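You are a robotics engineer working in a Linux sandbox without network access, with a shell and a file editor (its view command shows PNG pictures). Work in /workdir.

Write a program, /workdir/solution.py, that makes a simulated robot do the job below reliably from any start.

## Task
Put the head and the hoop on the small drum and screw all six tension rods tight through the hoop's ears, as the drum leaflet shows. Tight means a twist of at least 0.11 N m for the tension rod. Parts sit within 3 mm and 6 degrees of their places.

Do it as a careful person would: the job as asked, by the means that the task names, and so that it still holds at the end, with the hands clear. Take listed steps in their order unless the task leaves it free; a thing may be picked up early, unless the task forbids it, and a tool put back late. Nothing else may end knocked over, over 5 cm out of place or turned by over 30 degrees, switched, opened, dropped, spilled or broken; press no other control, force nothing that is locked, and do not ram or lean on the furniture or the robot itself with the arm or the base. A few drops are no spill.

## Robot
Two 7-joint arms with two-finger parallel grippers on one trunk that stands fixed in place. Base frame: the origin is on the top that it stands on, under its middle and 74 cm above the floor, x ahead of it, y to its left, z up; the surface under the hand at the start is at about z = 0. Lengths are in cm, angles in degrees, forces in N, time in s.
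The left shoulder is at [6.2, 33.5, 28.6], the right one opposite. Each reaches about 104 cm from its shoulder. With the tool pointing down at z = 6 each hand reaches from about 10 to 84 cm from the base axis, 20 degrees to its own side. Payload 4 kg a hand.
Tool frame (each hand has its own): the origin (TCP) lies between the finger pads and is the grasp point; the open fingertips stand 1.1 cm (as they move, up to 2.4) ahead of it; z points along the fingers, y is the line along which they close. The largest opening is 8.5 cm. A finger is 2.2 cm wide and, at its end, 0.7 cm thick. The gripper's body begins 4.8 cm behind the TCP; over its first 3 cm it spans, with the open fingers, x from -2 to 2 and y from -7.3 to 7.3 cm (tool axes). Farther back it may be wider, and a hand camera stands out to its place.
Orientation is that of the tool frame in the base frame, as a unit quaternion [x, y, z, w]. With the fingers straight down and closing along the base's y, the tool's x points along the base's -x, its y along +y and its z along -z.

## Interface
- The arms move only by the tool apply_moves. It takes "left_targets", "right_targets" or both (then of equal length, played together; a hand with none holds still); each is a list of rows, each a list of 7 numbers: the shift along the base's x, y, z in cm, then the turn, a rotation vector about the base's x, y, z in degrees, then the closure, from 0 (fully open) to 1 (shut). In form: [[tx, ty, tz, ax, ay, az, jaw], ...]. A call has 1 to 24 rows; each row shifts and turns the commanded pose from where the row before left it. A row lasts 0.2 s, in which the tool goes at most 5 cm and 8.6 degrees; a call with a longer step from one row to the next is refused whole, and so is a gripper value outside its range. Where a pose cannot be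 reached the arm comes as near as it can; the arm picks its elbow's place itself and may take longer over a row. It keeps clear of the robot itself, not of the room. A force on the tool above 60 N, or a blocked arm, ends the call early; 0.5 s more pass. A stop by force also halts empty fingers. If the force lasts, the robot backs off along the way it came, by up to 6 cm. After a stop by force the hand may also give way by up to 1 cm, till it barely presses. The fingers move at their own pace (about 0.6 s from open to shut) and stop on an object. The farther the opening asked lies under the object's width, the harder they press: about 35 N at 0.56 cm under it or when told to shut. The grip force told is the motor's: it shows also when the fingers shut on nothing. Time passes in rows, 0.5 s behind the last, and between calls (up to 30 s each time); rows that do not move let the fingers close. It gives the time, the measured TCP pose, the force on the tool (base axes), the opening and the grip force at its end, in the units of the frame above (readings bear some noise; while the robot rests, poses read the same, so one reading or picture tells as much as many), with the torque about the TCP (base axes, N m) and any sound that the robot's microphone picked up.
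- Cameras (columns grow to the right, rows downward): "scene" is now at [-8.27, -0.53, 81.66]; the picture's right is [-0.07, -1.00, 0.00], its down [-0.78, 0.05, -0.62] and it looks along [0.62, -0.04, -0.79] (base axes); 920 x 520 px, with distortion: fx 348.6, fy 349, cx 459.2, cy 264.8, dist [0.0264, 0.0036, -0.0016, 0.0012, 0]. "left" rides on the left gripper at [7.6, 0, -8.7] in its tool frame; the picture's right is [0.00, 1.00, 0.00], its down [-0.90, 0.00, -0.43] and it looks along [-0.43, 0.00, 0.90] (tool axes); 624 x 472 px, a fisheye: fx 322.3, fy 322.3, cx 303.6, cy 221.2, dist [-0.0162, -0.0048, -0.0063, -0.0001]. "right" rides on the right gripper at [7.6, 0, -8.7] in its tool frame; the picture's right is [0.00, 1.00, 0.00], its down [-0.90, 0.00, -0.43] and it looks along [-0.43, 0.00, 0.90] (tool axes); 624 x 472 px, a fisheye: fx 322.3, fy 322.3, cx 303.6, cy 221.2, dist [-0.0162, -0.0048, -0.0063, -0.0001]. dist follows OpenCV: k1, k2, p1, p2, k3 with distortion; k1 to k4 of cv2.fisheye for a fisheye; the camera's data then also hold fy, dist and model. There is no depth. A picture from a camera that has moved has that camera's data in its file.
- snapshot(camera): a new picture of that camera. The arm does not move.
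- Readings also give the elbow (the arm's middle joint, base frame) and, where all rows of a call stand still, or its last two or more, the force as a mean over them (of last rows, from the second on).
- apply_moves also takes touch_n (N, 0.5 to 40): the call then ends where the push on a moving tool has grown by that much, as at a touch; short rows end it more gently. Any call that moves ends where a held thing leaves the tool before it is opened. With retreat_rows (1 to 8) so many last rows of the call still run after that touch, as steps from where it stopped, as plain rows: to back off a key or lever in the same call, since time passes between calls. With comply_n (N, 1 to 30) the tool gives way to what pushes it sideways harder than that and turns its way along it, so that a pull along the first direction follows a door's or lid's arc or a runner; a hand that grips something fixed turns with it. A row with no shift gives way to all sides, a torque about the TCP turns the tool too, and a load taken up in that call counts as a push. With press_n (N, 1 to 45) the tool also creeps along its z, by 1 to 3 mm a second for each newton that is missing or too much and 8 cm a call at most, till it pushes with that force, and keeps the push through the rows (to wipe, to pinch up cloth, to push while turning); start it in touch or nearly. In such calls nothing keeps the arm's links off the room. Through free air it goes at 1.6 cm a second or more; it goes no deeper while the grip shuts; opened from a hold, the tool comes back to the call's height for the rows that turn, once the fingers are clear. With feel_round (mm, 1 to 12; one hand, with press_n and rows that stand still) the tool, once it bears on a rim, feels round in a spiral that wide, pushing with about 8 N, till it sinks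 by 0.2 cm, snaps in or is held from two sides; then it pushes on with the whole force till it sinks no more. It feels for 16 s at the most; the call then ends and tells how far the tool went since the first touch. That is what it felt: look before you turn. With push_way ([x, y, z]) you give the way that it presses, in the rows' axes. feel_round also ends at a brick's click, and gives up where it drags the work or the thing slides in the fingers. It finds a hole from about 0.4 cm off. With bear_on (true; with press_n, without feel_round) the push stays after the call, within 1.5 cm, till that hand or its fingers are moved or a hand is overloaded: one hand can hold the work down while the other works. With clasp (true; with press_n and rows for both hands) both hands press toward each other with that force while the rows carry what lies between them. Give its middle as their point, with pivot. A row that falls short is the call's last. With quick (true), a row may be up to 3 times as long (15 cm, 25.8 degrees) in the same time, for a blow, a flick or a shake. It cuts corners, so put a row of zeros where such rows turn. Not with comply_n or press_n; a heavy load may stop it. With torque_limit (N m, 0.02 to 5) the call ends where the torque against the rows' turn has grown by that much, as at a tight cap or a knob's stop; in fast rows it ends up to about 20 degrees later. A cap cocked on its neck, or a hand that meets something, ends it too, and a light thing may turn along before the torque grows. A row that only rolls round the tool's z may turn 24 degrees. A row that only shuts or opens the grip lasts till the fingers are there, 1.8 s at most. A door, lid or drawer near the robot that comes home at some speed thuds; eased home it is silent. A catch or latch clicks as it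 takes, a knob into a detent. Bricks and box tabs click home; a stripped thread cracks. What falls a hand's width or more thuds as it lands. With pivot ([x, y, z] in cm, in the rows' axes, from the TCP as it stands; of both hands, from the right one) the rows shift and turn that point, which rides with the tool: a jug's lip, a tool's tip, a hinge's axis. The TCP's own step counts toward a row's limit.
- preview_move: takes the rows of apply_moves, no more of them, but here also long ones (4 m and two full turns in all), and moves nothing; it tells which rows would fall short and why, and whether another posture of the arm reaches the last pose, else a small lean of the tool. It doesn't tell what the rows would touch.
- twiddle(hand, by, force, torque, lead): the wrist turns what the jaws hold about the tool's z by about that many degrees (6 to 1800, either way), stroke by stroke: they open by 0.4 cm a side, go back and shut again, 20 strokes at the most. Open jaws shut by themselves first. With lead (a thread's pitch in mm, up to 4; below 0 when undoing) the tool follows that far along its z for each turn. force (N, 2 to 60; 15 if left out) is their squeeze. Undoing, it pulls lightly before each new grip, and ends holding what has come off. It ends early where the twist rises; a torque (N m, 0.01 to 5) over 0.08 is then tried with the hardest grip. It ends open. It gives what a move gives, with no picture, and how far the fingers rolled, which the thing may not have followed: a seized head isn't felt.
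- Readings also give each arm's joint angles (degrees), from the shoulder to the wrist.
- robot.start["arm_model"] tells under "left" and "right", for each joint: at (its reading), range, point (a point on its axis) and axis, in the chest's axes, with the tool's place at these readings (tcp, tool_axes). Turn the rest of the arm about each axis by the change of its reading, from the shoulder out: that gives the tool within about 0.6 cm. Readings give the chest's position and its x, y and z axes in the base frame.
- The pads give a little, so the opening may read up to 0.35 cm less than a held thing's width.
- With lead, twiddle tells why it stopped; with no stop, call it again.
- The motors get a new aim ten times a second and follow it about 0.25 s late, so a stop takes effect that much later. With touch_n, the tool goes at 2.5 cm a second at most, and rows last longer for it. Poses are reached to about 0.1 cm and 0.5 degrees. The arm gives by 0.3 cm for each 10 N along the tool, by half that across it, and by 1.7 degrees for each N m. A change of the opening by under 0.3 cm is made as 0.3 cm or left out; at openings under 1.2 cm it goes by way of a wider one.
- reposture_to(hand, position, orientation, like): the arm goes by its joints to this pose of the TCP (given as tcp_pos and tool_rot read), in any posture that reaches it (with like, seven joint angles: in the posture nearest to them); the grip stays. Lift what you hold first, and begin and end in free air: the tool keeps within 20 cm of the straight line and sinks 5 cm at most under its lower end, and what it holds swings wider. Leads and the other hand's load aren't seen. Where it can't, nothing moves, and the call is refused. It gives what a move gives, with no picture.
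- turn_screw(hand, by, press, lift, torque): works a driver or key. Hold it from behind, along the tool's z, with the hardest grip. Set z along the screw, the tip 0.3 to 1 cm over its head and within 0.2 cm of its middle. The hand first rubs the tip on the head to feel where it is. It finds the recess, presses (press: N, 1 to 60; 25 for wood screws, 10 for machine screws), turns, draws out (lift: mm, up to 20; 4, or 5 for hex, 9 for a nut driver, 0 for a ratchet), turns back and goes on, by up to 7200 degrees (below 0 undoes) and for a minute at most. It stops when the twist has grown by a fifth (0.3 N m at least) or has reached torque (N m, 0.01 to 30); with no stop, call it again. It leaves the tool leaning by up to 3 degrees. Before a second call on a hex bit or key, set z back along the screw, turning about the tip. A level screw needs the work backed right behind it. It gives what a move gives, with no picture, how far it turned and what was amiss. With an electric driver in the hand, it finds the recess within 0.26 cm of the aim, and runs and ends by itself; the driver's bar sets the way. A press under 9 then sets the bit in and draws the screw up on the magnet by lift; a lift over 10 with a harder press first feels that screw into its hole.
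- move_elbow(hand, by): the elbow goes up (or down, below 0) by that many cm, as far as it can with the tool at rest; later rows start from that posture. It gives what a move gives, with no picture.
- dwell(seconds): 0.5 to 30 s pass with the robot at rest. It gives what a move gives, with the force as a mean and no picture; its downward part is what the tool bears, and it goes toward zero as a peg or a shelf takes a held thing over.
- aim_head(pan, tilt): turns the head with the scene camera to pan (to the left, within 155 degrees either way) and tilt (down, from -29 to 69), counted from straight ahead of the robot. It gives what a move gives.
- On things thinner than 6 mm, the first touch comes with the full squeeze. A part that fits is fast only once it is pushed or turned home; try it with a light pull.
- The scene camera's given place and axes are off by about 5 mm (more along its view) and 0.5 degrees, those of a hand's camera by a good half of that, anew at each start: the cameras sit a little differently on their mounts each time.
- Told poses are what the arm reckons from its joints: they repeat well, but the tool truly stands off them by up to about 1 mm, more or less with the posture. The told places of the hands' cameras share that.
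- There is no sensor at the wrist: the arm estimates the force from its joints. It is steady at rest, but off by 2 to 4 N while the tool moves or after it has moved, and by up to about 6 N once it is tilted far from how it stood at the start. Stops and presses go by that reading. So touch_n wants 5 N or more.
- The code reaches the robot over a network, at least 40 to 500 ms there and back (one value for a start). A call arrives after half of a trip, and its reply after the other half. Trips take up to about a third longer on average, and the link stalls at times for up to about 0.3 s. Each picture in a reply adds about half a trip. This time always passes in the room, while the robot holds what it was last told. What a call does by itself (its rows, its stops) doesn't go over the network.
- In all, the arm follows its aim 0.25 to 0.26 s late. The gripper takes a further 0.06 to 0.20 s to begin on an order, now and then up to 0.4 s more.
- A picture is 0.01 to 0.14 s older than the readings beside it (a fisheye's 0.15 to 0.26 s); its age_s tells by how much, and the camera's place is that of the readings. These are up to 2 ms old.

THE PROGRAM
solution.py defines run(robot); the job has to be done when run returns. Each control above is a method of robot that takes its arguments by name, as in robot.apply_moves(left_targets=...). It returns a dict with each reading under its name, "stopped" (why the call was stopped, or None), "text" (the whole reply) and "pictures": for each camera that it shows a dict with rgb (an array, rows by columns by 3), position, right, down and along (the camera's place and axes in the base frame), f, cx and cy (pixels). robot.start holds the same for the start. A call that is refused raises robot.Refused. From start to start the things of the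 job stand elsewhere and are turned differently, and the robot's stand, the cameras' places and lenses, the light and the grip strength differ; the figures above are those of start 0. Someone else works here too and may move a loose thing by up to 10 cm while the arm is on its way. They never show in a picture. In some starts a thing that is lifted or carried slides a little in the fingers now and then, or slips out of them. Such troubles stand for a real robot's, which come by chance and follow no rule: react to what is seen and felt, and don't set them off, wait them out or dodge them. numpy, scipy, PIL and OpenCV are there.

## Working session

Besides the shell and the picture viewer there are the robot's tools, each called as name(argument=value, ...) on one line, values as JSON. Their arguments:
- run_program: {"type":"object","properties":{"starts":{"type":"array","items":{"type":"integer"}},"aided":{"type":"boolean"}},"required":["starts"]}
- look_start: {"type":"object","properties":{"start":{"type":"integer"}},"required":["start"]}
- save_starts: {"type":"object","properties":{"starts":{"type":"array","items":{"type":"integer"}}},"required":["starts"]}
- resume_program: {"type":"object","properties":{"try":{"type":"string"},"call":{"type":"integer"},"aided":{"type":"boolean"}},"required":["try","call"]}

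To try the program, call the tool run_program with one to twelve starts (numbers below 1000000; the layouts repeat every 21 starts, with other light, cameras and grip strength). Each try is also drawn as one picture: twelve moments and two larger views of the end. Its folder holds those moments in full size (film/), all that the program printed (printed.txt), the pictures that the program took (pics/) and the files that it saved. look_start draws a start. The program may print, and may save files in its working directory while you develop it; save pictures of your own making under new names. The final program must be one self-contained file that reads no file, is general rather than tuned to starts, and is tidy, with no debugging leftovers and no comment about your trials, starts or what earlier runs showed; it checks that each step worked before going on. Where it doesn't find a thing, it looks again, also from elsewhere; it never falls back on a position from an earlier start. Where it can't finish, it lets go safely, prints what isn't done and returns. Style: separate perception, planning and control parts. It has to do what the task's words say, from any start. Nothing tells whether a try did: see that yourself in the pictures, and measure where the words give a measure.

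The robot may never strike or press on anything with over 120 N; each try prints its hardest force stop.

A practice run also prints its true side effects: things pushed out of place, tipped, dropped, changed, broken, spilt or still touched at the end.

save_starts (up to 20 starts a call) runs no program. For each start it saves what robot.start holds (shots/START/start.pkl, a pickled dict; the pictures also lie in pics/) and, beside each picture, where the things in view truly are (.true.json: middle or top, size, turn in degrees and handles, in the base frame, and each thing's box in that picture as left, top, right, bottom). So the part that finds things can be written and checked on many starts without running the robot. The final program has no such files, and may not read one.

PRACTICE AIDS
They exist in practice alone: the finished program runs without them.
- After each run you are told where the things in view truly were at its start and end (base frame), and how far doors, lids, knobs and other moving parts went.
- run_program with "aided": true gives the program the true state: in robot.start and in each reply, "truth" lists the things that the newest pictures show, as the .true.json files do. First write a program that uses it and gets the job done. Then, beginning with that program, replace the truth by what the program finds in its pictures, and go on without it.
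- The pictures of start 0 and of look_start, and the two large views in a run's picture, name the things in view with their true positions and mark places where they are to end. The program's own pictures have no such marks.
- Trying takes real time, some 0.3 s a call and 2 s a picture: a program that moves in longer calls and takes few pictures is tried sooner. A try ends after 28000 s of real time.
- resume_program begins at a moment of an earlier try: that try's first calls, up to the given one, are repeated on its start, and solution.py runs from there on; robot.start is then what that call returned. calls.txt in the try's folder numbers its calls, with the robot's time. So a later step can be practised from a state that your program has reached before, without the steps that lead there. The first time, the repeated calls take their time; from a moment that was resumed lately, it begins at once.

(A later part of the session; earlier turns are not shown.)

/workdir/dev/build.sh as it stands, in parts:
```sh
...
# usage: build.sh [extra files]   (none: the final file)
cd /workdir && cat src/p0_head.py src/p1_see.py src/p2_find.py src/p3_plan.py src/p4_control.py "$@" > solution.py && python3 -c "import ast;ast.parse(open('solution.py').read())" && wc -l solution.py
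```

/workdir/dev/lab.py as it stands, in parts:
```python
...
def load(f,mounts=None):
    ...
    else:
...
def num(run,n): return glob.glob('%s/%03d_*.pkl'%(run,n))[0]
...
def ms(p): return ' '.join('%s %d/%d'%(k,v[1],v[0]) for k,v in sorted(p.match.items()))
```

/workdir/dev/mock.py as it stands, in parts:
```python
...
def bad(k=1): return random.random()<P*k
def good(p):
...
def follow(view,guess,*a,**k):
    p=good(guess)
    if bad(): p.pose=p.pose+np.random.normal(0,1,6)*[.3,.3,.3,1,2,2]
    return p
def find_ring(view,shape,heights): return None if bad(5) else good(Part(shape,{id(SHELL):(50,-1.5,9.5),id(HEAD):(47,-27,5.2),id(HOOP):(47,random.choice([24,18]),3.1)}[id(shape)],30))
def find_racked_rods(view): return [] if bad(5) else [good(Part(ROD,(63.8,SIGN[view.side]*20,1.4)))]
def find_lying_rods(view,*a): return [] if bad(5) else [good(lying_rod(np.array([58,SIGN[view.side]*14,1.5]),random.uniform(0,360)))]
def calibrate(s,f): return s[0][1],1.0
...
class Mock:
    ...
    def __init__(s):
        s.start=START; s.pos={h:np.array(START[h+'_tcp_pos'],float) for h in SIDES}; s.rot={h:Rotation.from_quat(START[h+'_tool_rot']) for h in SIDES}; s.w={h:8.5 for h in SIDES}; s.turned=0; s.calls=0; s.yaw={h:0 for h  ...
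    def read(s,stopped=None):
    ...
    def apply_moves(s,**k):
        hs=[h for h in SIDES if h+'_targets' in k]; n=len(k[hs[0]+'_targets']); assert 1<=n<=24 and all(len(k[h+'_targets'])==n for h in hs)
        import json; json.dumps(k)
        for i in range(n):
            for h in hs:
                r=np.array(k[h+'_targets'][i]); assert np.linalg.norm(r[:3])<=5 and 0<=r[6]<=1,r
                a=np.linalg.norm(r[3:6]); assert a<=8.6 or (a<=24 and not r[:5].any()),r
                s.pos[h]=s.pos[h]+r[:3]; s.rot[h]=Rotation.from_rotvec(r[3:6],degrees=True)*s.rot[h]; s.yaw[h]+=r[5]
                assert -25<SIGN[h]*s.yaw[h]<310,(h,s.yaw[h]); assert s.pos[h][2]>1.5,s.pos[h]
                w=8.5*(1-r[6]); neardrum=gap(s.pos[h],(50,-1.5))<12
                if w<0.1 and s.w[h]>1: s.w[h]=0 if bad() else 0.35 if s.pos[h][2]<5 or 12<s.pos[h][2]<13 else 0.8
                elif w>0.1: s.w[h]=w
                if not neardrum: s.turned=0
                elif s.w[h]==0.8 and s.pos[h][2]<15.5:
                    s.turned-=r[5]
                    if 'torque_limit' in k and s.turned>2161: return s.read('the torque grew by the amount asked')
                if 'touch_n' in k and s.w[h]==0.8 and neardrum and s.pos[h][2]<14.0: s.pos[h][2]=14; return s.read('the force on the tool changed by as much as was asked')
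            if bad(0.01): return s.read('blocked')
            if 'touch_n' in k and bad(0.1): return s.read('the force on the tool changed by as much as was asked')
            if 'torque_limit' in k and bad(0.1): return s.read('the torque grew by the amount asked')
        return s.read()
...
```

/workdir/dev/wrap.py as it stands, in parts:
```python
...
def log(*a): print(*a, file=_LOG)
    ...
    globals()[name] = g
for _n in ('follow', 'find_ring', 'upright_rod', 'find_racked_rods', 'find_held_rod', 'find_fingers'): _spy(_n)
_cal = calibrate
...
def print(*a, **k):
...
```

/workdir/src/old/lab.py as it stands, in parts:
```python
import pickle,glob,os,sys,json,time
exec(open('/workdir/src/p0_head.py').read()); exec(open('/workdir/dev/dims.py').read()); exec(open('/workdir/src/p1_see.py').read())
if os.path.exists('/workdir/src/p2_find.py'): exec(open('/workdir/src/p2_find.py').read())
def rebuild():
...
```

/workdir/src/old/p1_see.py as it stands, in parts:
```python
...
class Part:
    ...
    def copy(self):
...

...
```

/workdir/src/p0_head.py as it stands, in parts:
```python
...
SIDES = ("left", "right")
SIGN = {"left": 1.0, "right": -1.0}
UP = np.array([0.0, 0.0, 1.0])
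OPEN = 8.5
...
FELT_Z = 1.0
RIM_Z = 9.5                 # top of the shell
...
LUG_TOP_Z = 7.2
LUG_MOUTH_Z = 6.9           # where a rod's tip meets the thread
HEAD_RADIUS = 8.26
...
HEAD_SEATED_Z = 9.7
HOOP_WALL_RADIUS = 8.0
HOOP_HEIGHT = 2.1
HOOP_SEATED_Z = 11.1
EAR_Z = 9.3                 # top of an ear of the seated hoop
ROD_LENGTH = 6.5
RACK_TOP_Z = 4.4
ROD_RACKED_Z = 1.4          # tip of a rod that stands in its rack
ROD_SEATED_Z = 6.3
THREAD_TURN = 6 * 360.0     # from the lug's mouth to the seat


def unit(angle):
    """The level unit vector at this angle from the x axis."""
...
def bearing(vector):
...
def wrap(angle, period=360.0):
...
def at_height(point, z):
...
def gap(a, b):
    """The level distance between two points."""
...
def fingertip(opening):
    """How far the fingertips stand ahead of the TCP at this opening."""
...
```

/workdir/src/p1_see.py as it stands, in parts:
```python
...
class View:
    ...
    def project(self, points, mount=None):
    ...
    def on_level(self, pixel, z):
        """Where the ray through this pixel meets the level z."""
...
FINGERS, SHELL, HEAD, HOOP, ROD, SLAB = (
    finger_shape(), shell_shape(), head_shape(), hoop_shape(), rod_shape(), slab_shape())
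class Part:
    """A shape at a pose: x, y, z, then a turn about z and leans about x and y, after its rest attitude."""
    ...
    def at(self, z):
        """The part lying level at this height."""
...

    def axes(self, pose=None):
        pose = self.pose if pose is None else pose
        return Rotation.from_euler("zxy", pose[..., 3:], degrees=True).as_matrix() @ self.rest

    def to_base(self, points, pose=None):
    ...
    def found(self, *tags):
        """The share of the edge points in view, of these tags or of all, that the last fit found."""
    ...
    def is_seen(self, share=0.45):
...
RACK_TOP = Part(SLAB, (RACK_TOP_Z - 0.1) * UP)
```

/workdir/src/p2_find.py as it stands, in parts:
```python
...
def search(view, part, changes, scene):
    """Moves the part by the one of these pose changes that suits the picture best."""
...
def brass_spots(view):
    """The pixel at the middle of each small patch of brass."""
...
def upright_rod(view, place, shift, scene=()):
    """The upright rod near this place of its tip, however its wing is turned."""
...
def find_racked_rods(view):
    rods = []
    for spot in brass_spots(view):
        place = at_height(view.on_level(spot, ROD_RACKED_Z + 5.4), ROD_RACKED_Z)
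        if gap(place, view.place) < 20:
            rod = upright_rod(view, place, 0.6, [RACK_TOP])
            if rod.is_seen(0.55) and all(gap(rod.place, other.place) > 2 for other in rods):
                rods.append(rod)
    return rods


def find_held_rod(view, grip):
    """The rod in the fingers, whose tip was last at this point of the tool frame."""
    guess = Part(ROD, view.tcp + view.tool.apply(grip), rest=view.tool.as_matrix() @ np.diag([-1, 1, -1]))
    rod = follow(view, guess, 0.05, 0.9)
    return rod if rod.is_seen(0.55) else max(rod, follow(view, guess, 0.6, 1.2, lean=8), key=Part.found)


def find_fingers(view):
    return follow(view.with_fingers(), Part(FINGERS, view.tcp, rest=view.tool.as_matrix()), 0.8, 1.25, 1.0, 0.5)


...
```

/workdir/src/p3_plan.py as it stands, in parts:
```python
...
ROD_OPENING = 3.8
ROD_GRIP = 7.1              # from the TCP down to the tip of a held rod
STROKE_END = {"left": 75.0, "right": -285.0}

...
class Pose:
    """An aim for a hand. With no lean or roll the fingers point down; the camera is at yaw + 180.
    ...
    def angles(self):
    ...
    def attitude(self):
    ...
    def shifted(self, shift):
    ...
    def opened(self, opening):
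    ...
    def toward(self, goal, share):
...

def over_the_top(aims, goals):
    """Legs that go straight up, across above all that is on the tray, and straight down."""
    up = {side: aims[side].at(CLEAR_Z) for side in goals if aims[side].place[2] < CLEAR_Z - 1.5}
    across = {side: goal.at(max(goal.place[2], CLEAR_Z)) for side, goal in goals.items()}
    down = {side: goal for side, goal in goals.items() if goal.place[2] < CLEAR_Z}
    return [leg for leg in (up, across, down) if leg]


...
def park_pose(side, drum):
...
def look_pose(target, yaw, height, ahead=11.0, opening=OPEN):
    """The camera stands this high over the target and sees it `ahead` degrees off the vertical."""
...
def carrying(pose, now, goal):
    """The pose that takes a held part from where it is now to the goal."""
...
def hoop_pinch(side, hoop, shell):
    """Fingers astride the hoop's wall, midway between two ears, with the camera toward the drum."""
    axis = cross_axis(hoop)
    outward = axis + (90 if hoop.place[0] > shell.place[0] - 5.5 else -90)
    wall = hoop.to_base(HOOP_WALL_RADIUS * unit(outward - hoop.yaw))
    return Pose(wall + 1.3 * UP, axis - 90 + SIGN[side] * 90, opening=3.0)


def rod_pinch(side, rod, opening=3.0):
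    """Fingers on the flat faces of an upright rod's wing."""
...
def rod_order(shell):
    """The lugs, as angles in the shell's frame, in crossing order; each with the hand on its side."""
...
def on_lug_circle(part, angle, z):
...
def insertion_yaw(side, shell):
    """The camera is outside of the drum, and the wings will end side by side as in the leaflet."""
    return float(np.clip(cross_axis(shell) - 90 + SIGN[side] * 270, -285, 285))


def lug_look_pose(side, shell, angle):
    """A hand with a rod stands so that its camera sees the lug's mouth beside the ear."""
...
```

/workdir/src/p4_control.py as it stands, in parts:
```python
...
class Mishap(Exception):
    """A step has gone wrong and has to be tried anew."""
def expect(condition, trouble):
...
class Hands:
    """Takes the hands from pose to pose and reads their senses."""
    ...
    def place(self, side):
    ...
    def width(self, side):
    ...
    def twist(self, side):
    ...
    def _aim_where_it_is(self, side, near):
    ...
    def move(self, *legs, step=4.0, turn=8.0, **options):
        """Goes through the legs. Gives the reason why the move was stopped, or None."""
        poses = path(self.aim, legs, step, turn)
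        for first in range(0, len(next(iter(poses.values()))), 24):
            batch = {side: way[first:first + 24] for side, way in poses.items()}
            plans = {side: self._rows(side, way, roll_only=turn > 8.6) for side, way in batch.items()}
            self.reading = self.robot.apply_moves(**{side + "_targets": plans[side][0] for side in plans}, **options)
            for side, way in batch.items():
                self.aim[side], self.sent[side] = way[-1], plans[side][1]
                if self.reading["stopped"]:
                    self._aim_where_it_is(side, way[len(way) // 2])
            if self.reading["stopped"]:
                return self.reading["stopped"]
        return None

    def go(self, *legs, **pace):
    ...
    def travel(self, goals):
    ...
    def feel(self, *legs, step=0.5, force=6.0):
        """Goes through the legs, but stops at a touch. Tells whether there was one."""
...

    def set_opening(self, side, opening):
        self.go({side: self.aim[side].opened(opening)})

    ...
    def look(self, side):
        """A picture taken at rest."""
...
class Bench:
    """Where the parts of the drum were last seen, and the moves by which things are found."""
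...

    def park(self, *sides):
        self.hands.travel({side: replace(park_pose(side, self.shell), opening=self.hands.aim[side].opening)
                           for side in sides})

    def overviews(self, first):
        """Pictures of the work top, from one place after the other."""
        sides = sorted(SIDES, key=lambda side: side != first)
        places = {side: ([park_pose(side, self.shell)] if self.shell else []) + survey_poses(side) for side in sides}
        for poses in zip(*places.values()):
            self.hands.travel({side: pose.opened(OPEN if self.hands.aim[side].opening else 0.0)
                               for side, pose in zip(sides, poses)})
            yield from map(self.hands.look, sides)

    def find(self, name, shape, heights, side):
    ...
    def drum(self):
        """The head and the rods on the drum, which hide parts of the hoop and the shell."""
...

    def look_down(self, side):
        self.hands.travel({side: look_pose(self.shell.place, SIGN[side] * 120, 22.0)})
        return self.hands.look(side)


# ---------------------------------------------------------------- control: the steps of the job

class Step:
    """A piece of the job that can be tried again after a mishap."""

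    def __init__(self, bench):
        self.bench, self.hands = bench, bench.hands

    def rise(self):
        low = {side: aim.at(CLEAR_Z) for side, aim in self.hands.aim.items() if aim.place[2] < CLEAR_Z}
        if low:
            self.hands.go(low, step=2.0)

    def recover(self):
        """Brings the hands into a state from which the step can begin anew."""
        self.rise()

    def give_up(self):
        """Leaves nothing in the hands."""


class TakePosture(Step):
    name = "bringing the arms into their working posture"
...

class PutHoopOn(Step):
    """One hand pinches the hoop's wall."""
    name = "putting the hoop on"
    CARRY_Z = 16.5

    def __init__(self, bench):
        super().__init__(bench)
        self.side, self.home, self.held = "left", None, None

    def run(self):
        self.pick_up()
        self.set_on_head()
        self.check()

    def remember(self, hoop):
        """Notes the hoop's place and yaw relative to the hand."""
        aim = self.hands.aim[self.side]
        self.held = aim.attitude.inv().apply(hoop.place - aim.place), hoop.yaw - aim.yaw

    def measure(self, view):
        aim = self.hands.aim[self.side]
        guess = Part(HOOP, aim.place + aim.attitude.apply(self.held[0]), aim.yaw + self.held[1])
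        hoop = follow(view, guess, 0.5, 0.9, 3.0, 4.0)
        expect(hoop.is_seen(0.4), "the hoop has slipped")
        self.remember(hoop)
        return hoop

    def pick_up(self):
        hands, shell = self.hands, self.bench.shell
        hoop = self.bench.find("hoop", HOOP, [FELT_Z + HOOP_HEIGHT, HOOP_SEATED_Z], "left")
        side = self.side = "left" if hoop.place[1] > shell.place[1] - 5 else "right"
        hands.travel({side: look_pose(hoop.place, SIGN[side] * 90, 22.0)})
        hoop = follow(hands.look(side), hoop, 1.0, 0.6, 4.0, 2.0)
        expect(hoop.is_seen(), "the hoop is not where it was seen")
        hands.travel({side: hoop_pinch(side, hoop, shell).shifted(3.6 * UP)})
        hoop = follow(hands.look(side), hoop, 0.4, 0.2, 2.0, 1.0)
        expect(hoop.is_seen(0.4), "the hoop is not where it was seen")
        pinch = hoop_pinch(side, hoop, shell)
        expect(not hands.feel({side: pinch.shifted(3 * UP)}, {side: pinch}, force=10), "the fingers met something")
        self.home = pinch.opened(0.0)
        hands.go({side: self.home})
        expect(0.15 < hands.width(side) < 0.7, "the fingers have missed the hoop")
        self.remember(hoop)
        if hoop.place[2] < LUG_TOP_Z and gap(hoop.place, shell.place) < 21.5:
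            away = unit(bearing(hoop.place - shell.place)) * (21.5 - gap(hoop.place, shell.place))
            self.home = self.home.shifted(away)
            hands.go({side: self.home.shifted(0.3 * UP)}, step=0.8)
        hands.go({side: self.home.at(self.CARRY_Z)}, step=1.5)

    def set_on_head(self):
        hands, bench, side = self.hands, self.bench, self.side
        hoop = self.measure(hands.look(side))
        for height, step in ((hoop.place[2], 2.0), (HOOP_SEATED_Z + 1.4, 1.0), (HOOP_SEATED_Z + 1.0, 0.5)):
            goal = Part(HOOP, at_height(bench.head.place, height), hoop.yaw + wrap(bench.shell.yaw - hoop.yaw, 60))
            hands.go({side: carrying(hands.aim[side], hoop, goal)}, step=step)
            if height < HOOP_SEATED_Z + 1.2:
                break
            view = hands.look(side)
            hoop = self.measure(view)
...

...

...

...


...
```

View /workdir/dev/v.png

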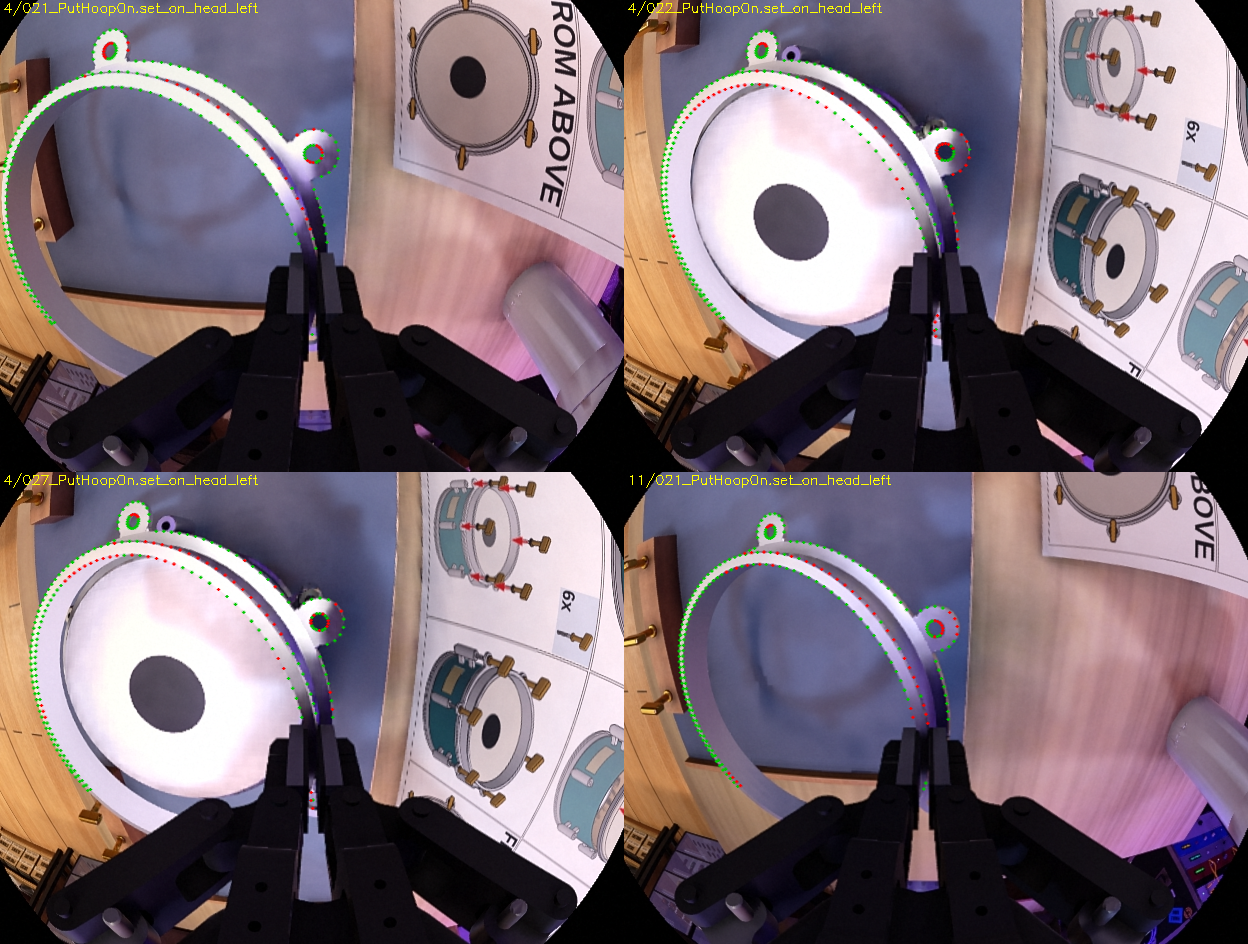

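```bash
cd /workdir && python3 - <<'E'
s=open('src/p0_head.py').read()
s=s.replace("HOOP_HEIGHT = 2.1\n","HOOP_HEIGHT = 2.1\n")
open('src/p0_head.py','w').write(s)
s=open('src/p1_see.py').read()
s=s.replace('''    def axes(self, pose=None):''','''    def carried(self, pivot, turn, goal):
        """The part after it has been turned about a point, and that point has been taken to the goal."""
        yaw, *leans = (turn * Rotation.from_euler("zxy", self.pose[3:], degrees=True)).as_euler("zxy", degrees=True)
        moved = Part(self.shape, goal + turn.apply(self.place - pivot), self.yaw + wrap(yaw - self.yaw), self.rest)
        moved.pose[4:] = leans
        return moved

    def axes(self, pose=None):''')
open('src/p1_see.py','w').write(s)
s=open('src/p2_find.py').read()
s=s.replace('''def find_racked_rods(view):
    rods = []''','''def find_racked_rods(view, drum):
    rods = []''').replace("        if gap(place, view.place) < 20:\n","        if gap(place, view.place) < 20 and gap(place, drum.place) > 16:\n")
a=s.index('def find_held_rod'); b=s.index('def find_fingers')
s=s[:a]+'''def held_rod(view, grip):
    """A rod that hangs straight in the fingers, with its tip at this point of the tool frame."""
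    return Part(ROD, view.tcp + view.tool.apply(grip), rest=view.tool.as_matrix() @ np.diag([-1, 1, -1]))


def find_held_rod(view, grip):
    """The rod in the fingers. It may have slid along them, or even have shifted and swung."""
    straight = follow(view, held_rod(view, grip), 0.05, 0.9)
    if straight.is_seen(0.55):
        return straight
    askew = follow(view, held_rod(view, grip), 0.6, 1.2, lean=8)
    return askew if askew.found() > straight.found() + 0.12 else straight


def find_held_hoop(view, guess):
    """The hoop in the fingers. It may have slid along them and drooped about the point of the pinch."""
    pinch = view.tcp + view.tool.apply([0, 0, 1.3])
    hinge = unit(bearing(guess.place - pinch) + 90)
    poses = [guess.carried(pinch, Rotation.from_rotvec(droop * hinge, degrees=True), pinch - slide * UP).pose
             for droop in np.arange(-6, 26.1, 0.75) for slide in np.arange(-0.3, 1.3, 0.1)]
    drooped = copy.copy(guess)
    search(view, drooped, np.array(poses) - guess.pose, ())
    return max((follow(view, start, 0.4, 0.4, 2.5, 3.0) for start in (guess, drooped)), key=Part.found)


'''+s[b:]
open('src/p2_find.py','w').write(s)
s=open('src/p3_plan.py').read()
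s=s.replace('''STROKE_END = {"left": 75.0, "right": -285.0}''','''HOOP_GRIP = 1.65            # from the hoop's top down to the fingertips
STROKE_END = {"left": 70.0, "right": -290.0}''')
s=s.replace("return Pose(wall + 1.3 * UP, axis","return Pose(wall + (fingertip(0) - HOOP_GRIP) * UP, axis")
s=s.replace("SIGN[side] * 270, -285, 285))","SIGN[side] * 270, -282, 282))")
s=s.replace('''def over_the_top(aims, goals):''','''def nearest_on(way, place):
    """The pose on this path that is nearest to a place."""
    poses = [start.toward(end, share) for start, end in zip(way, way[1:]) for share in np.linspace(0, 1, 21)]
    return min(poses, key=lambda pose: np.linalg.norm(pose.place - place))


def over_the_top(aims, goals):''')
open('src/p3_plan.py','w').write(s)

s=open('src/p4_control.py').read()
s=s.replace('''            for side, way in batch.items():
                self.aim[side], self.sent[side] = way[-1], plans[side][1]
                if self.reading["stopped"]:
                    self._aim_where_it_is(side, way[len(way) // 2])
            if self.reading["stopped"]:
                return self.reading["stopped"]
        return None
''','''            stopped = self.reading["stopped"]
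            for side, way in batch.items():
                if not stopped:
                    self.aim[side], self.sent[side] = way[-1], plans[side][1]
                elif "on the row's line" in stopped:
                    self.aim[side] = nearest_on([self.aim[side], *way], self.place(side))
                    self.sent[side] = self.aim[side].place, self.aim[side].attitude
                else:
                    self._aim_where_it_is(side, way[len(way) // 2])
            if stopped:
                return stopped
        return None
''')
s=s.replace('''    def set_opening(self, side, opening):''','''    def seek_hole(self, side):
        """Presses the held thing down lightly and feels round until it sinks."""
        self.reading = self.robot.apply_moves(**{side + "_targets": [[0, 0, 0, 0, 0, 0, 1]]}, press_n=8, feel_round=3)
        self._aim_where_it_is(side, self.aim[side])

    def set_opening(self, side, opening):''')
s=s.replace('''    def look_down(self, side):
        self.hands.travel({side: look_pose(self.shell.place, SIGN[side] * 120, 22.0)})
        return self.hands.look(side)
''','''    def look_down(self, side):
        self.hands.travel({side: self.with_grip(side, look_pose(self.shell.place, SIGN[side] * 120, 22.0))})
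        return self.hands.look(side)

    def note_drum(self, hoop):
        """The head and the shell have moved along with the hoop."""
        turn = Rotation.from_euler("z", wrap(hoop.yaw - self.hoop.yaw, 60.0), degrees=True)
        pivot, goal = at_height(self.hoop.place, 0), at_height(hoop.place, 0)
        self.shell, self.head, self.hoop = (part.carried(pivot, turn, goal) for part in (self.shell, self.head, self.hoop))

    def find_drum(self, side):
        """Finds the drum with its hoop anew, and gives a view of it from above."""
        self.note_drum(self.find("drum", HOOP, [HOOP_SEATED_Z], side))
        view = self.look_down(side)
        hoop = follow(view, self.hoop, 0.8, 0.6, 3.0, 3.0, self.drum())
        expect(hoop.is_seen(), "the drum is not where it was seen")
        self.note_drum(hoop)
        expect(abs(hoop.place[2] - HOOP_SEATED_Z) < 0.4 and hoop.lean < 2.5, "the hoop has left its seat")
        return view

    def rod_in_lug(self, view, angle):
        """The rod that this view shows in that lug, if any."""
        tip = on_lug_circle(self.hoop, angle, (LUG_MOUTH_Z + ROD_SEATED_Z) / 2)
        if any(gap(view.on_level(spot, tip[2] + 5.6), tip) < 1.5 for spot in brass_spots(view)):
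            return upright_rod(view, tip, 0.4, [self.hoop, self.head])
        return None
''')
s=s.replace('''    def park(self, *sides):
        self.hands.travel({side: replace(park_pose(side, self.shell), opening=self.hands.aim[side].opening)
                           for side in sides})
''','''    def with_grip(self, side, pose):
        """A hand that is shut stays shut."""
        return pose if self.hands.aim[side].opening else pose.opened(0.0)

    def park(self, *sides):
        self.hands.travel({side: self.with_grip(side, park_pose(side, self.shell)) for side in sides})
''')
s=s.replace('''            self.hands.travel({side: pose.opened(OPEN if self.hands.aim[side].opening else 0.0)
                               for side, pose in zip(sides, poses)})
''','''            self.hands.travel({side: self.with_grip(side, pose) for side, pose in zip(sides, poses)})
''')
a=s.index('class PutHoopOn'); 
s=s[:a]+'''class PutHoopOn(Step):
    """One hand pinches the hoop's wall."""
    name = "putting the hoop on"
    CARRY_Z = 16.6

    def __init__(self, bench):
        super().__init__(bench)
        self.side = "left"
        self.home = None        # where the hand can let go of the hoop
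        self.held = None        # the hoop as it was last seen, and the hand's aim at that time

    def run(self):
        self.pick_up()
        self.set_on_head()
        self.check()

    def pick_up(self):
        hands, shell = self.hands, self.bench.shell
        hoop = self.bench.find("hoop", HOOP, [FELT_Z + HOOP_HEIGHT, HOOP_SEATED_Z], "left")
        side = self.side = "left" if hoop.place[1] > shell.place[1] - 5 else "right"
        hands.travel({side: look_pose(hoop.place, SIGN[side] * 90, 22.0)})
        hoop = follow(hands.look(side), hoop, 1.0, 0.6, 4.0, 2.0)
        expect(hoop.is_seen(), "the hoop is not where it was seen")
        hands.travel({side: hoop_pinch(side, hoop, shell).shifted(4 * UP)})
        hoop = follow(hands.look(side), hoop, 0.4, 0.2, 2.0, 1.0)
        expect(hoop.is_seen(0.4), "the hoop is not where it was seen")
        pinch = hoop_pinch(side, hoop, shell)
        if gap(hoop.place, shell.place) < 2 * HEAD_RADIUS:
            pinch = pinch.shifted(0.55 * UP)
        expect(not hands.feel({side: pinch.shifted(3 * UP)}, {side: pinch}, force=10), "the fingers met something")
        self.home = pinch.opened(0.0)
        self.held = hoop, self.home
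        hands.go({side: self.home})
        expect(0.15 < hands.width(side) < 0.7, "the fingers have missed the hoop")
        if hoop.place[2] < LUG_TOP_Z and gap(hoop.place, shell.place) < 21.5:
            away = unit(bearing(hoop.place - shell.place)) * (21.5 - gap(hoop.place, shell.place))
            self.home = self.home.shifted(away)
            hands.go({side: self.home.shifted(0.3 * UP)}, step=0.8)
        hands.go({side: self.home.shifted((self.CARRY_Z - hoop.place[2]) * UP)}, step=1.5)

    def measure(self):
        """Sees how the hoop hangs in the fingers now. Gives the view."""
        view, aim, (hoop, then) = self.hands.look(self.side), self.hands.aim[self.side], self.held
        hoop = find_held_hoop(view, hoop.carried(then.place, aim.attitude * then.attitude.inv(), aim.place))
        expect(hoop.is_seen(0.4) and self.hands.width(self.side) > 0.15, "the hoop has slipped")
        self.held = hoop, aim
        return view

    def level_at(self, place):
        """The aim that holds the hoop level at this place, with its ears in line with the lugs."""
        hoop, aim = self.held
        aim = carrying(aim, hoop, Part(HOOP, place, hoop.yaw + wrap(self.bench.shell.yaw - hoop.yaw, 60.0)))
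        expect(np.hypot(aim.lean, aim.roll) < 22, "the hoop droops too much")
        return {self.side: aim}

    def set_on_head(self):
        hands, bench = self.hands, self.bench
        self.measure()
        hands.go(self.level_at(at_height(self.held[0].place, self.CARRY_Z)), step=1.5, turn=4.0)
        for height, step in ((self.CARRY_Z, 2.0), (HOOP_SEATED_Z + 1.5, 1.0)):
            hands.go(self.level_at(at_height(bench.head.place, height)), step=step, turn=4.0)
            view = self.measure()
            head = follow(view, bench.head, 0.6, scene=[self.held[0]])
            expect(head.is_seen(), "the head is not where it was seen")
            bench.head = head
        hands.go(self.level_at(at_height(bench.head.place, HOOP_SEATED_Z + 1.2)), step=0.5, turn=2.0)
        seated = self.level_at(at_height(bench.head.place, HOOP_SEATED_Z))[self.side]
        self.home = seated.at(max(seated.place[2], HEAD_SEATED_Z + fingertip(0) + 0.12))
        hands.feel({self.side: self.home}, step=0.25)
        self.release()

    def release(self):
        self.hands.set_opening(self.side, 3.0)
        self.home = None
        self.rise()

    def check(self):
        bench = self.bench
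        view = bench.look_down(self.side)
        hoop = follow(view, Part(HOOP, at_height(bench.head.place, HOOP_SEATED_Z), bench.shell.yaw), 0.8, 1.0, 4.0, 4.0)
        expect(hoop.is_seen(), "the hoop is not on the drum")
        head = follow(view, bench.head, 0.6, scene=[hoop])
        expect(abs(hoop.place[2] - HOOP_SEATED_Z) < 0.3 and hoop.lean < 2.0 and gap(hoop.place, head.place) < 0.3
               and abs(hoop.yaw - bench.shell.yaw) < 1.5, "the hoop does not sit well")
        bench.hoop, bench.head = hoop.at(HOOP_SEATED_Z), head

    def recover(self):
        if self.home is not None:
            self.hands.go({self.side: self.home.at(self.hands.aim[self.side].place[2])}, step=2.0)
            self.hands.feel({self.side: self.home})
            self.release()
        self.rise()


class FitRod(Step):
    """Takes a rod from the rack, sets it through an ear into the lug and screws it tight."""

    def __init__(self, bench, number):
        super().__init__(bench)
        self.name = f"screwing in rod {number + 1}"
        self.side, self.angle = rod_order(bench.shell)[number]
        self.begun = False
        self.home = None        # the place in the rack of the held rod's tip
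        self.grip = None        # the held rod's tip in the tool frame
        self.wing = None        # the grasp on the rod once it is in the lug
        self.turned = 0.0
        self.free_twists = []   # what the wrist reads while the rod runs free

    def run(self):
        standing = self.begun and self.look_again()
        self.begun = True
        if standing:
            self.take_wing(standing)
        else:
            if self.grip is None:
                self.pick_up()
            self.set_in()
        self.bench.filled.add(self.angle)
        self.screw_in()
        self.hands.set_opening(self.side, ROD_OPENING)
        self.rise()

    def look_again(self):
        """Finds the drum anew. Gives the rod that stands in this lug already, if any."""
        view = self.bench.find_drum(self.side)
        return self.bench.rod_in_lug(view, self.angle) if self.grip is None else None

    def pinch(self, pose):
        """Comes down on a wing and shuts the fingers."""
        hands, side = self.hands, self.side
        hands.go({side: pose.shifted(3 * UP)}, step=2.0)
        expect(not hands.feel({side: pose}, force=10), "the fingers met something")
        self.shut()

    def shut(self):
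        self.hands.set_opening(self.side, 0.0)
        expect(0.6 < self.hands.width(self.side) < 1.0, "the fingers have missed the wing")

    def pick_up(self):
        hands, bench, side = self.hands, self.bench, self.side
        rods = next(filter(None, (find_racked_rods(view, bench.shell) for view in bench.overviews(side))), None)
        expect(rods, "no rod is to be seen in the racks")
        rod = min(rods, key=lambda rod: gap(rod.place, bench.shell.place + [0, SIGN[side] * 12, 0]))
        hands.travel({side: look_pose(rod.place + ROD_LENGTH * UP, SIGN[side] * 180, 14.0, 15.0, 3.0)})
        rod = upright_rod(hands.look(side), rod.place, 0.6, [RACK_TOP])
        expect(rod.is_seen(), "the rod is not where it was seen")
        self.pinch(rod_pinch(side, rod))
        self.home, self.grip = rod.place, (hands.place(side)[2] - ROD_RACKED_Z) * UP
        hands.go({side: hands.aim[side].shifted(4 * UP)}, step=1.0)

    def measure(self, view):
        """Sees how the rod hangs in the fingers now."""
        rod = find_held_rod(view, self.grip)
        expect(self.hands.width(self.side) > 0.5 and rod.is_seen(0.4), "the rod has slipped")
        grip = view.tool.inv().apply(rod.place - view.tcp)
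        if np.linalg.norm(grip - self.grip) > 0.18:
            self.grip = grip
        return rod

    def tip_at(self, point):
        aim = self.hands.aim[self.side]
        return {self.side: replace(aim, place=point - aim.attitude.apply(self.grip))}

    def tip_height(self):
        return self.hands.place(self.side)[2] - self.grip[2]

    def see_drum(self, view, shift, turn, *scene):
        hoop = follow(view, self.bench.hoop, shift, turn=turn, scene=[*scene, *self.bench.drum()])
        expect(hoop.is_seen(0.4), "the drum is not where it was seen")
        self.bench.note_drum(hoop)

    def ear(self):
        return on_lug_circle(self.bench.hoop, self.angle, EAR_Z)

    def set_in(self):
        hands, bench, side = self.hands, self.bench, self.side
        hands.travel({side: lug_look_pose(side, bench.shell, self.angle)})
        view = hands.look(side)
        rod = self.measure(view)
        self.see_drum(view, 0.6, 3.0, rod)
        shell = follow(view, Part(SHELL, at_height(bench.hoop.place, RIM_Z), bench.hoop.yaw), 0.2, turn=1.5,
                       scene=[rod, bench.hoop, *bench.drum()])
        if shell.found("lug", "bore") > 0.3:
            bench.shell = shell
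        hands.go(self.tip_at(self.ear() + 3 * UP), step=2.0)
        hands.feel(self.tip_at(self.ear() + 0.8 * UP))
        view = hands.look(side)
        self.see_drum(view, 0.3, 1.0, self.measure(view))
        self.through_ear()
        self.into_lug()

    def through_ear(self):
        hands, side = self.hands, self.side
        for _ in range(3):
            hands.feel(self.tip_at(self.ear() + 0.4 * UP), self.tip_at(self.ear() - 0.8 * UP), step=0.3)
            if self.tip_height() < EAR_Z - 0.45:
                return
            view = hands.look(side)
            rod = follow(view, held_rod(view, [*self.grip[:2], view.tcp[2] - EAR_Z]), 0.3)
            expect(rod.is_seen(0.4), "the rod has slipped")
            self.grip = view.tool.inv().apply(rod.place - view.tcp)
            self.see_drum(view, 0.3, 1.0, rod)
            hands.go({side: hands.aim[side].shifted(0.6 * UP)})
        raise Mishap("the rod does not go through the ear")

    def into_lug(self):
        hands, side = self.hands, self.side
        mouth = on_lug_circle(self.bench.shell, self.angle, LUG_MOUTH_Z)
        for force in (6.0, 8.0):
            points = [point for point in (mouth + 0.8 * UP, mouth - 0.6 * UP) if point[2] < self.tip_height()]
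            if self.tip_height() > LUG_MOUTH_Z + 0.15:
                hands.feel(*map(self.tip_at, points), step=0.3, force=force)
        if self.tip_height() > LUG_MOUTH_Z + 0.15:
            hands.seek_hole(side)
        expect(hands.width(side) > 0.5, "the rod has slipped")
        aim = hands.aim[side]
        self.wing = Pose(at_height(aim.place + aim.attitude.apply(self.grip), LUG_MOUTH_Z + ROD_GRIP), aim.yaw, opening=0.0)
        self.grip, self.turned = None, 0.0

    def take_wing(self, rod):
        """Takes hold again of a rod that stands in its lug."""
        pose = rod_pinch(self.side, rod.at(LUG_MOUTH_Z), ROD_OPENING)
        self.hands.travel({self.side: pose.shifted(3 * UP)})
        self.pinch(pose)
        if self.angle not in self.bench.filled or self.turned > THREAD_TURN + 180:
            self.hands.seek_hole(self.side)
        self.wing = pose.opened(0.0)
        self.turned = min(self.turned, THREAD_TURN)

    def make_room(self, room):
        """Takes a new grip half a turn back if the wrist cannot turn on by so much."""
        hands, side = self.hands, self.side
        if hands.aim[side].yaw - room < STROKE_END[side]:
            back = replace(self.wing, yaw=hands.aim[side].yaw, opening=ROD_OPENING)
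            hands.set_opening(side, ROD_OPENING)
            hands.go({side: back})
            hands.go({side: replace(back, yaw=back.yaw + 180)}, turn=12.0)
            self.shut()

    def turn(self, by, pace, **guard):
        """Turns the rod on by so much, or as far as the wrist goes. Tells whether a rising twist stopped it."""
        hands, side = self.hands, self.side
        self.make_room(1.0)
        start = replace(hands.aim[side], lean=0.0, roll=0.0)
        if start.angles.tolist() != hands.aim[side].angles.tolist():
            hands.go({side: start})
        stopped = hands.move({side: replace(start, yaw=max(start.yaw - by, STROKE_END[side]))}, turn=pace, **guard)
        self.turned += start.yaw - hands.aim[side].yaw
        expect(not stopped or "torque grew" in stopped, stopped)
        return bool(stopped)

    def is_tight(self):
        """Turns on a little. The wrist's reading of the twist wanders, so the drum has to be seen to come along too,
        which takes several times the twist that is asked for."""
        hands, side = self.hands, self.side
        self.make_room(5.0)
        self.see_drum(hands.look(side), 0.6, 4.0)
        before, free = self.bench.hoop.yaw, np.median(self.free_twists or [0.0])
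        for _ in range(4):
            self.turn(1.0, 1.0)
            if hands.twist(side) - free > STUCK_TWIST:
                return True
        self.see_drum(hands.look(side), 0.6, 4.0)
        return before - self.bench.hoop.yaw > 0.7 and hands.twist(side) - free > TIGHT_TWIST

    def screw_in(self):
        while self.turned < 2 * THREAD_TURN:
            short = THREAD_TURN - self.turned
            if short > 14:
                if not self.turn(short - 12, 12.0, torque_limit=0.35):
                    self.free_twists.append(self.hands.twist(self.side))
                    continue
            elif short > 1:
                self.turn(short - 0.5, 1.5, torque_limit=0.4)
            elif short < -10:
                self.turn(20.0, 2.0, torque_limit=0.3)
            if self.is_tight():
                return
        raise Mishap("the rod does not come tight")

    def recover(self):
        hands, side = self.hands, self.side
        if self.grip is not None:
            in_ear = gap(hands.place(side), self.ear()) < 1.0 and self.tip_height() < EAR_Z - 0.45
            if in_ear or hands.width(side) < 0.5:
                self.grip = None
        if self.grip is None:
            hands.set_opening(side, ROD_OPENING)
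        self.rise()

    def give_up(self):
        """Puts a rod that is still in the fingers back into its rack."""
        hands, side = self.hands, self.side
        if self.grip is not None:
            hands.travel({side: Pose(at_height(self.home, 15.0), SIGN[side] * 180, opening=0.0)})
            hands.feel(self.tip_at(at_height(self.home, RACK_TOP_Z + 0.8)), self.tip_at(self.home))
            if self.tip_height() > RACK_TOP_Z - 0.5:
                hands.seek_hole(side)
            self.grip = None
            self.recover()


def attempt(step, tries=5):
    """Runs a step until it has worked. Tells whether it has."""
    def succeeds(action):
        try:
            action()
        except (Mishap, step.hands.robot.Refused) as trouble:
            print(f"Trouble while {step.name}: {trouble}")
            return False
        return True

    for _ in range(tries):
        if succeeds(step.run):
            return True
        any(succeeds(step.recover) for _ in range(3))
    succeeds(step.give_up)
    return False


def run(robot):
    bench = Bench(Hands(robot))
    for kind in (TakePosture, MeasureShell, PutHeadOn, PutHoopOn):
        if not attempt(kind(bench)):
            print("Not done:", kind.name)
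            return
    for number in range(6):
        step = FitRod(bench, number)
        if not attempt(step):
            print("Not done:", step.name)
    bench.park(*SIDES)
'''
open('src/p4_control.py','w').write(s)
s=open('src/p0_head.py').read()
s=s.replace("THREAD_TURN = 6 * 360.0     # from the lug's mouth to the seat\n","THREAD_TURN = 6 * 360.0     # from the lug's mouth to the seat\nTIGHT_TWIST = 0.11          # N m\nSTUCK_TWIST = 1.0           # no rod is turned on beyond this\n")
open('src/p0_head.py','w').write(s)

s=open('dev/mock.py').read()
s=s.replace("def find_racked_rods(view):","def find_held_hoop(view,g): return follow(view,g)\ndef brass_spots(view): return [view.project(np.array([50,-1.5,12.2])+9.3*unit(a)) for a in range(30,390,60)] if random.random()<.5 else []\ndef find_racked_rods(view,d):")
s=s.replace("    p=good(guess)\n","    p=good(guess)\n    if p.shape is HOOP and m.turned>2162 and m.swing: p.pose=p.pose-[0,0,0,1.5,0,0]; m.swing=False\n")
s=s.replace("s.turned=0; s.calls","s.swing=False; s.turned=0; s.calls").replace("s.turned-=r[5]\n","s.turned-=r[5]; s.swing=s.turned>2162\n")
s=s.replace("return s.read('the force on the tool changed by as much as was asked')\n            if bad(0.01)","return s.read(\"the force on the tool changed by as much as was asked; on the row's line\")\n            if bad(0.01)")
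s=s.replace("(47,random.choice([24,18]),3.1)}","(47,random.choice([24,18]),3.1) if len(heights)>1 else (50,-1.5,11.1)}")
s=s.replace("or 12<s.pos[h][2]<13","or 11.5<s.pos[h][2]<13")
open('dev/mock.py','w').write(s)
s=open('dev/wrap.py').read()
s=s.replace("'find_held_rod', ","'find_held_rod', 'find_held_hoop', ")
s+='''
_move = Hands.move
def _move2(self, *legs, **k):
    r = _move(self, *legs, **k)
    for h in legs[-1]: log('    OFF', h, self.place(h) - self.aim[h].place)
    return r
Hands.move = _move2
'''
open('dev/wrap.py','w').write(s)
E
python3 dev/mock.py 40 14
cat > dev/t2.py <<'E'
exec(open('/workdir/dev/lab.py').read())
for run,n in (('runs/016_start4',21),('runs/016_start4',22),('runs/016_start4',27),('runs/016_start11',21),('runs/016_start0',22),('runs/016_start0',23)):
    v=load(num(run,n)); t=[t for t in v.truth if 'hoop' in t['name']][0]; t0=time.time()
    p=find_held_hoop(v,Part(HOOP,v.tcp+[8,0,-1.3],30)); print(p.pose,p.to_base(-1.05*UP)-t['centre'],t['tilt'],ms(p),p.is_seen(.4),round(time.time()-t0,1))
E
python3 dev/t2.py
```

```text
calls 562 
33 Trouble while putting the head on: something is in the way beside the head
Trouble while putting the hoop on: the fingers met something
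Trouble while putting the hoop on: the head is not where it was seen
Trouble while putting the hoop on: the hoop is not where it was seen
Trouble while screwing in rod 1: the fingers have missed the wing
Trouble while screwing in rod 1: the drum is not where it was seen
Trouble while screwing in rod 1: the drum is not where it was seen
Trouble while screwing in rod 1: the drum is not where it was seen
Trouble while screwing in rod 1: the drum is not where it was seen
Not done: screwing in rod 1
Trouble while screwing in rod 4: blocked
Trouble while screwing in rod 4: blocked
Trouble while screwing in rod 4: the fingers have missed the wing
Trouble while screwing in rod 4: the drum is not where it was seen
Trouble while screwing in rod 4: the hoop has left its seat
Not done: screwing in rod 4
Trouble while screwing in rod 6: blocked
Trouble while screwing in rod 6: blocked
Trouble while screwing in rod 6: the drum is not where it was seen
Trouble while screwing in rod 6: blocked
Trouble while screwing in rod 6: the fingers have missed the wing
Not done: screwing in rod 6

24 Trouble while screwing in rod 2: the fingers have missed the wing
24 Trouble while screwing in rod 1: the drum is not where it was seen
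24 Trouble while screwing in rod 4: the fingers have missed the wing
23 Trouble while screwing in rod 3: the drum is not where it was seen
21 Trouble while screwing in rod 2: the drum is not where it was seen
18 Trouble while screwing in rod 3: the fingers have missed the wing
18 Trouble while screwing in rod 4: the drum is not where it was seen
16 Trouble while screwing in rod 6: the fingers have missed the wing
15 Trouble while screwing in rod 5: the fingers have missed the wing
15 Trouble while screwing in rod 5: the drum is not where it was seen
14 Trouble while screwing in rod 1: the fingers have missed the wing
12 Trouble while finding the shell: the shell is not where it was seen
9 Trouble while screwing in rod 3: blocked
8 Trouble while screwing in rod 1: blocked
[42.04 19.01 14.89 30.05  0.16  1.29] [ 0.02  0.01 -0.06] 2 ear 21/24 eye 21/37 flange 28/28 top 117/137 True 0.2
[44.78 -6.45 13.15 30.07 -0.62  9.46] [0.   0.04 0.01] 10 ear 16/22 eye 24/39 flange 27/29 top 122/156 True 0.3
[44.89 -6.4  13.34 29.98 -0.16  8.03] [0.04 0.09 0.  ] 8 ear 22/23 eye 25/37 flange 26/28 top 107/154 True 0.2
[46.75 24.15 12.52 29.88  0.01 15.07] [-0.02  0.15 -0.1 ] 15 ear 17/22 eye 23/36 flange 28/29 top 113/161 True 0.2
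[50.02 -1.37 15.14 30.08  0.32  0.79] [0.1  0.14 0.09] 1 ear 20/24 eye 29/37 flange 27/28 top 92/135 True 0.3
[50.   -1.41 12.6  30.1   1.06  0.62] [0.09 0.11 0.05] 1 ear 21/24 eye 29/37 flange 25/28 top 95/135 True 0.2Traceback (most recent call last):
  File "/workdir/dev/mock.py", line 61, in <module>
    with contextlib.redirect_stdout(out): run(m)
                                          ~~~^^^
  File "/tmp/mock_src.py", line 1373, in run
    bench.park(*SIDES)
    ~~~~~~~~~~^^^^^^^^
  File "/tmp/mock_src.py", line 849, in park
    self.hands.travel({side: self.with_grip(side, park_pose(side, self.shell)) for side in sides})
    ~~~~~~~~~~~~~~~~~^^^^^^^^^^^^^^^^^^^^^^^^^^^^^^^^^^^^^^^^^^^^^^^^^^^^^^^^^^^^^^^^^^^^^^^^^^^^^
  File "/tmp/mock_src.py", line 805, in travel
    self.go(*over_the_top(self.aim, goals))
    ~~~~~~~^^^^^^^^^^^^^^^^^^^^^^^^^^^^^^^^
  File "/tmp/mock_src.py", line 800, in go
    expect(not stopped, stopped)
    ~~~~~~^^^^^^^^^^^^^^^^^^^^^^
  File "/tmp/mock_src.py", line 740, in expect
    raise Mishap(trouble)
Mishap: blocked
```

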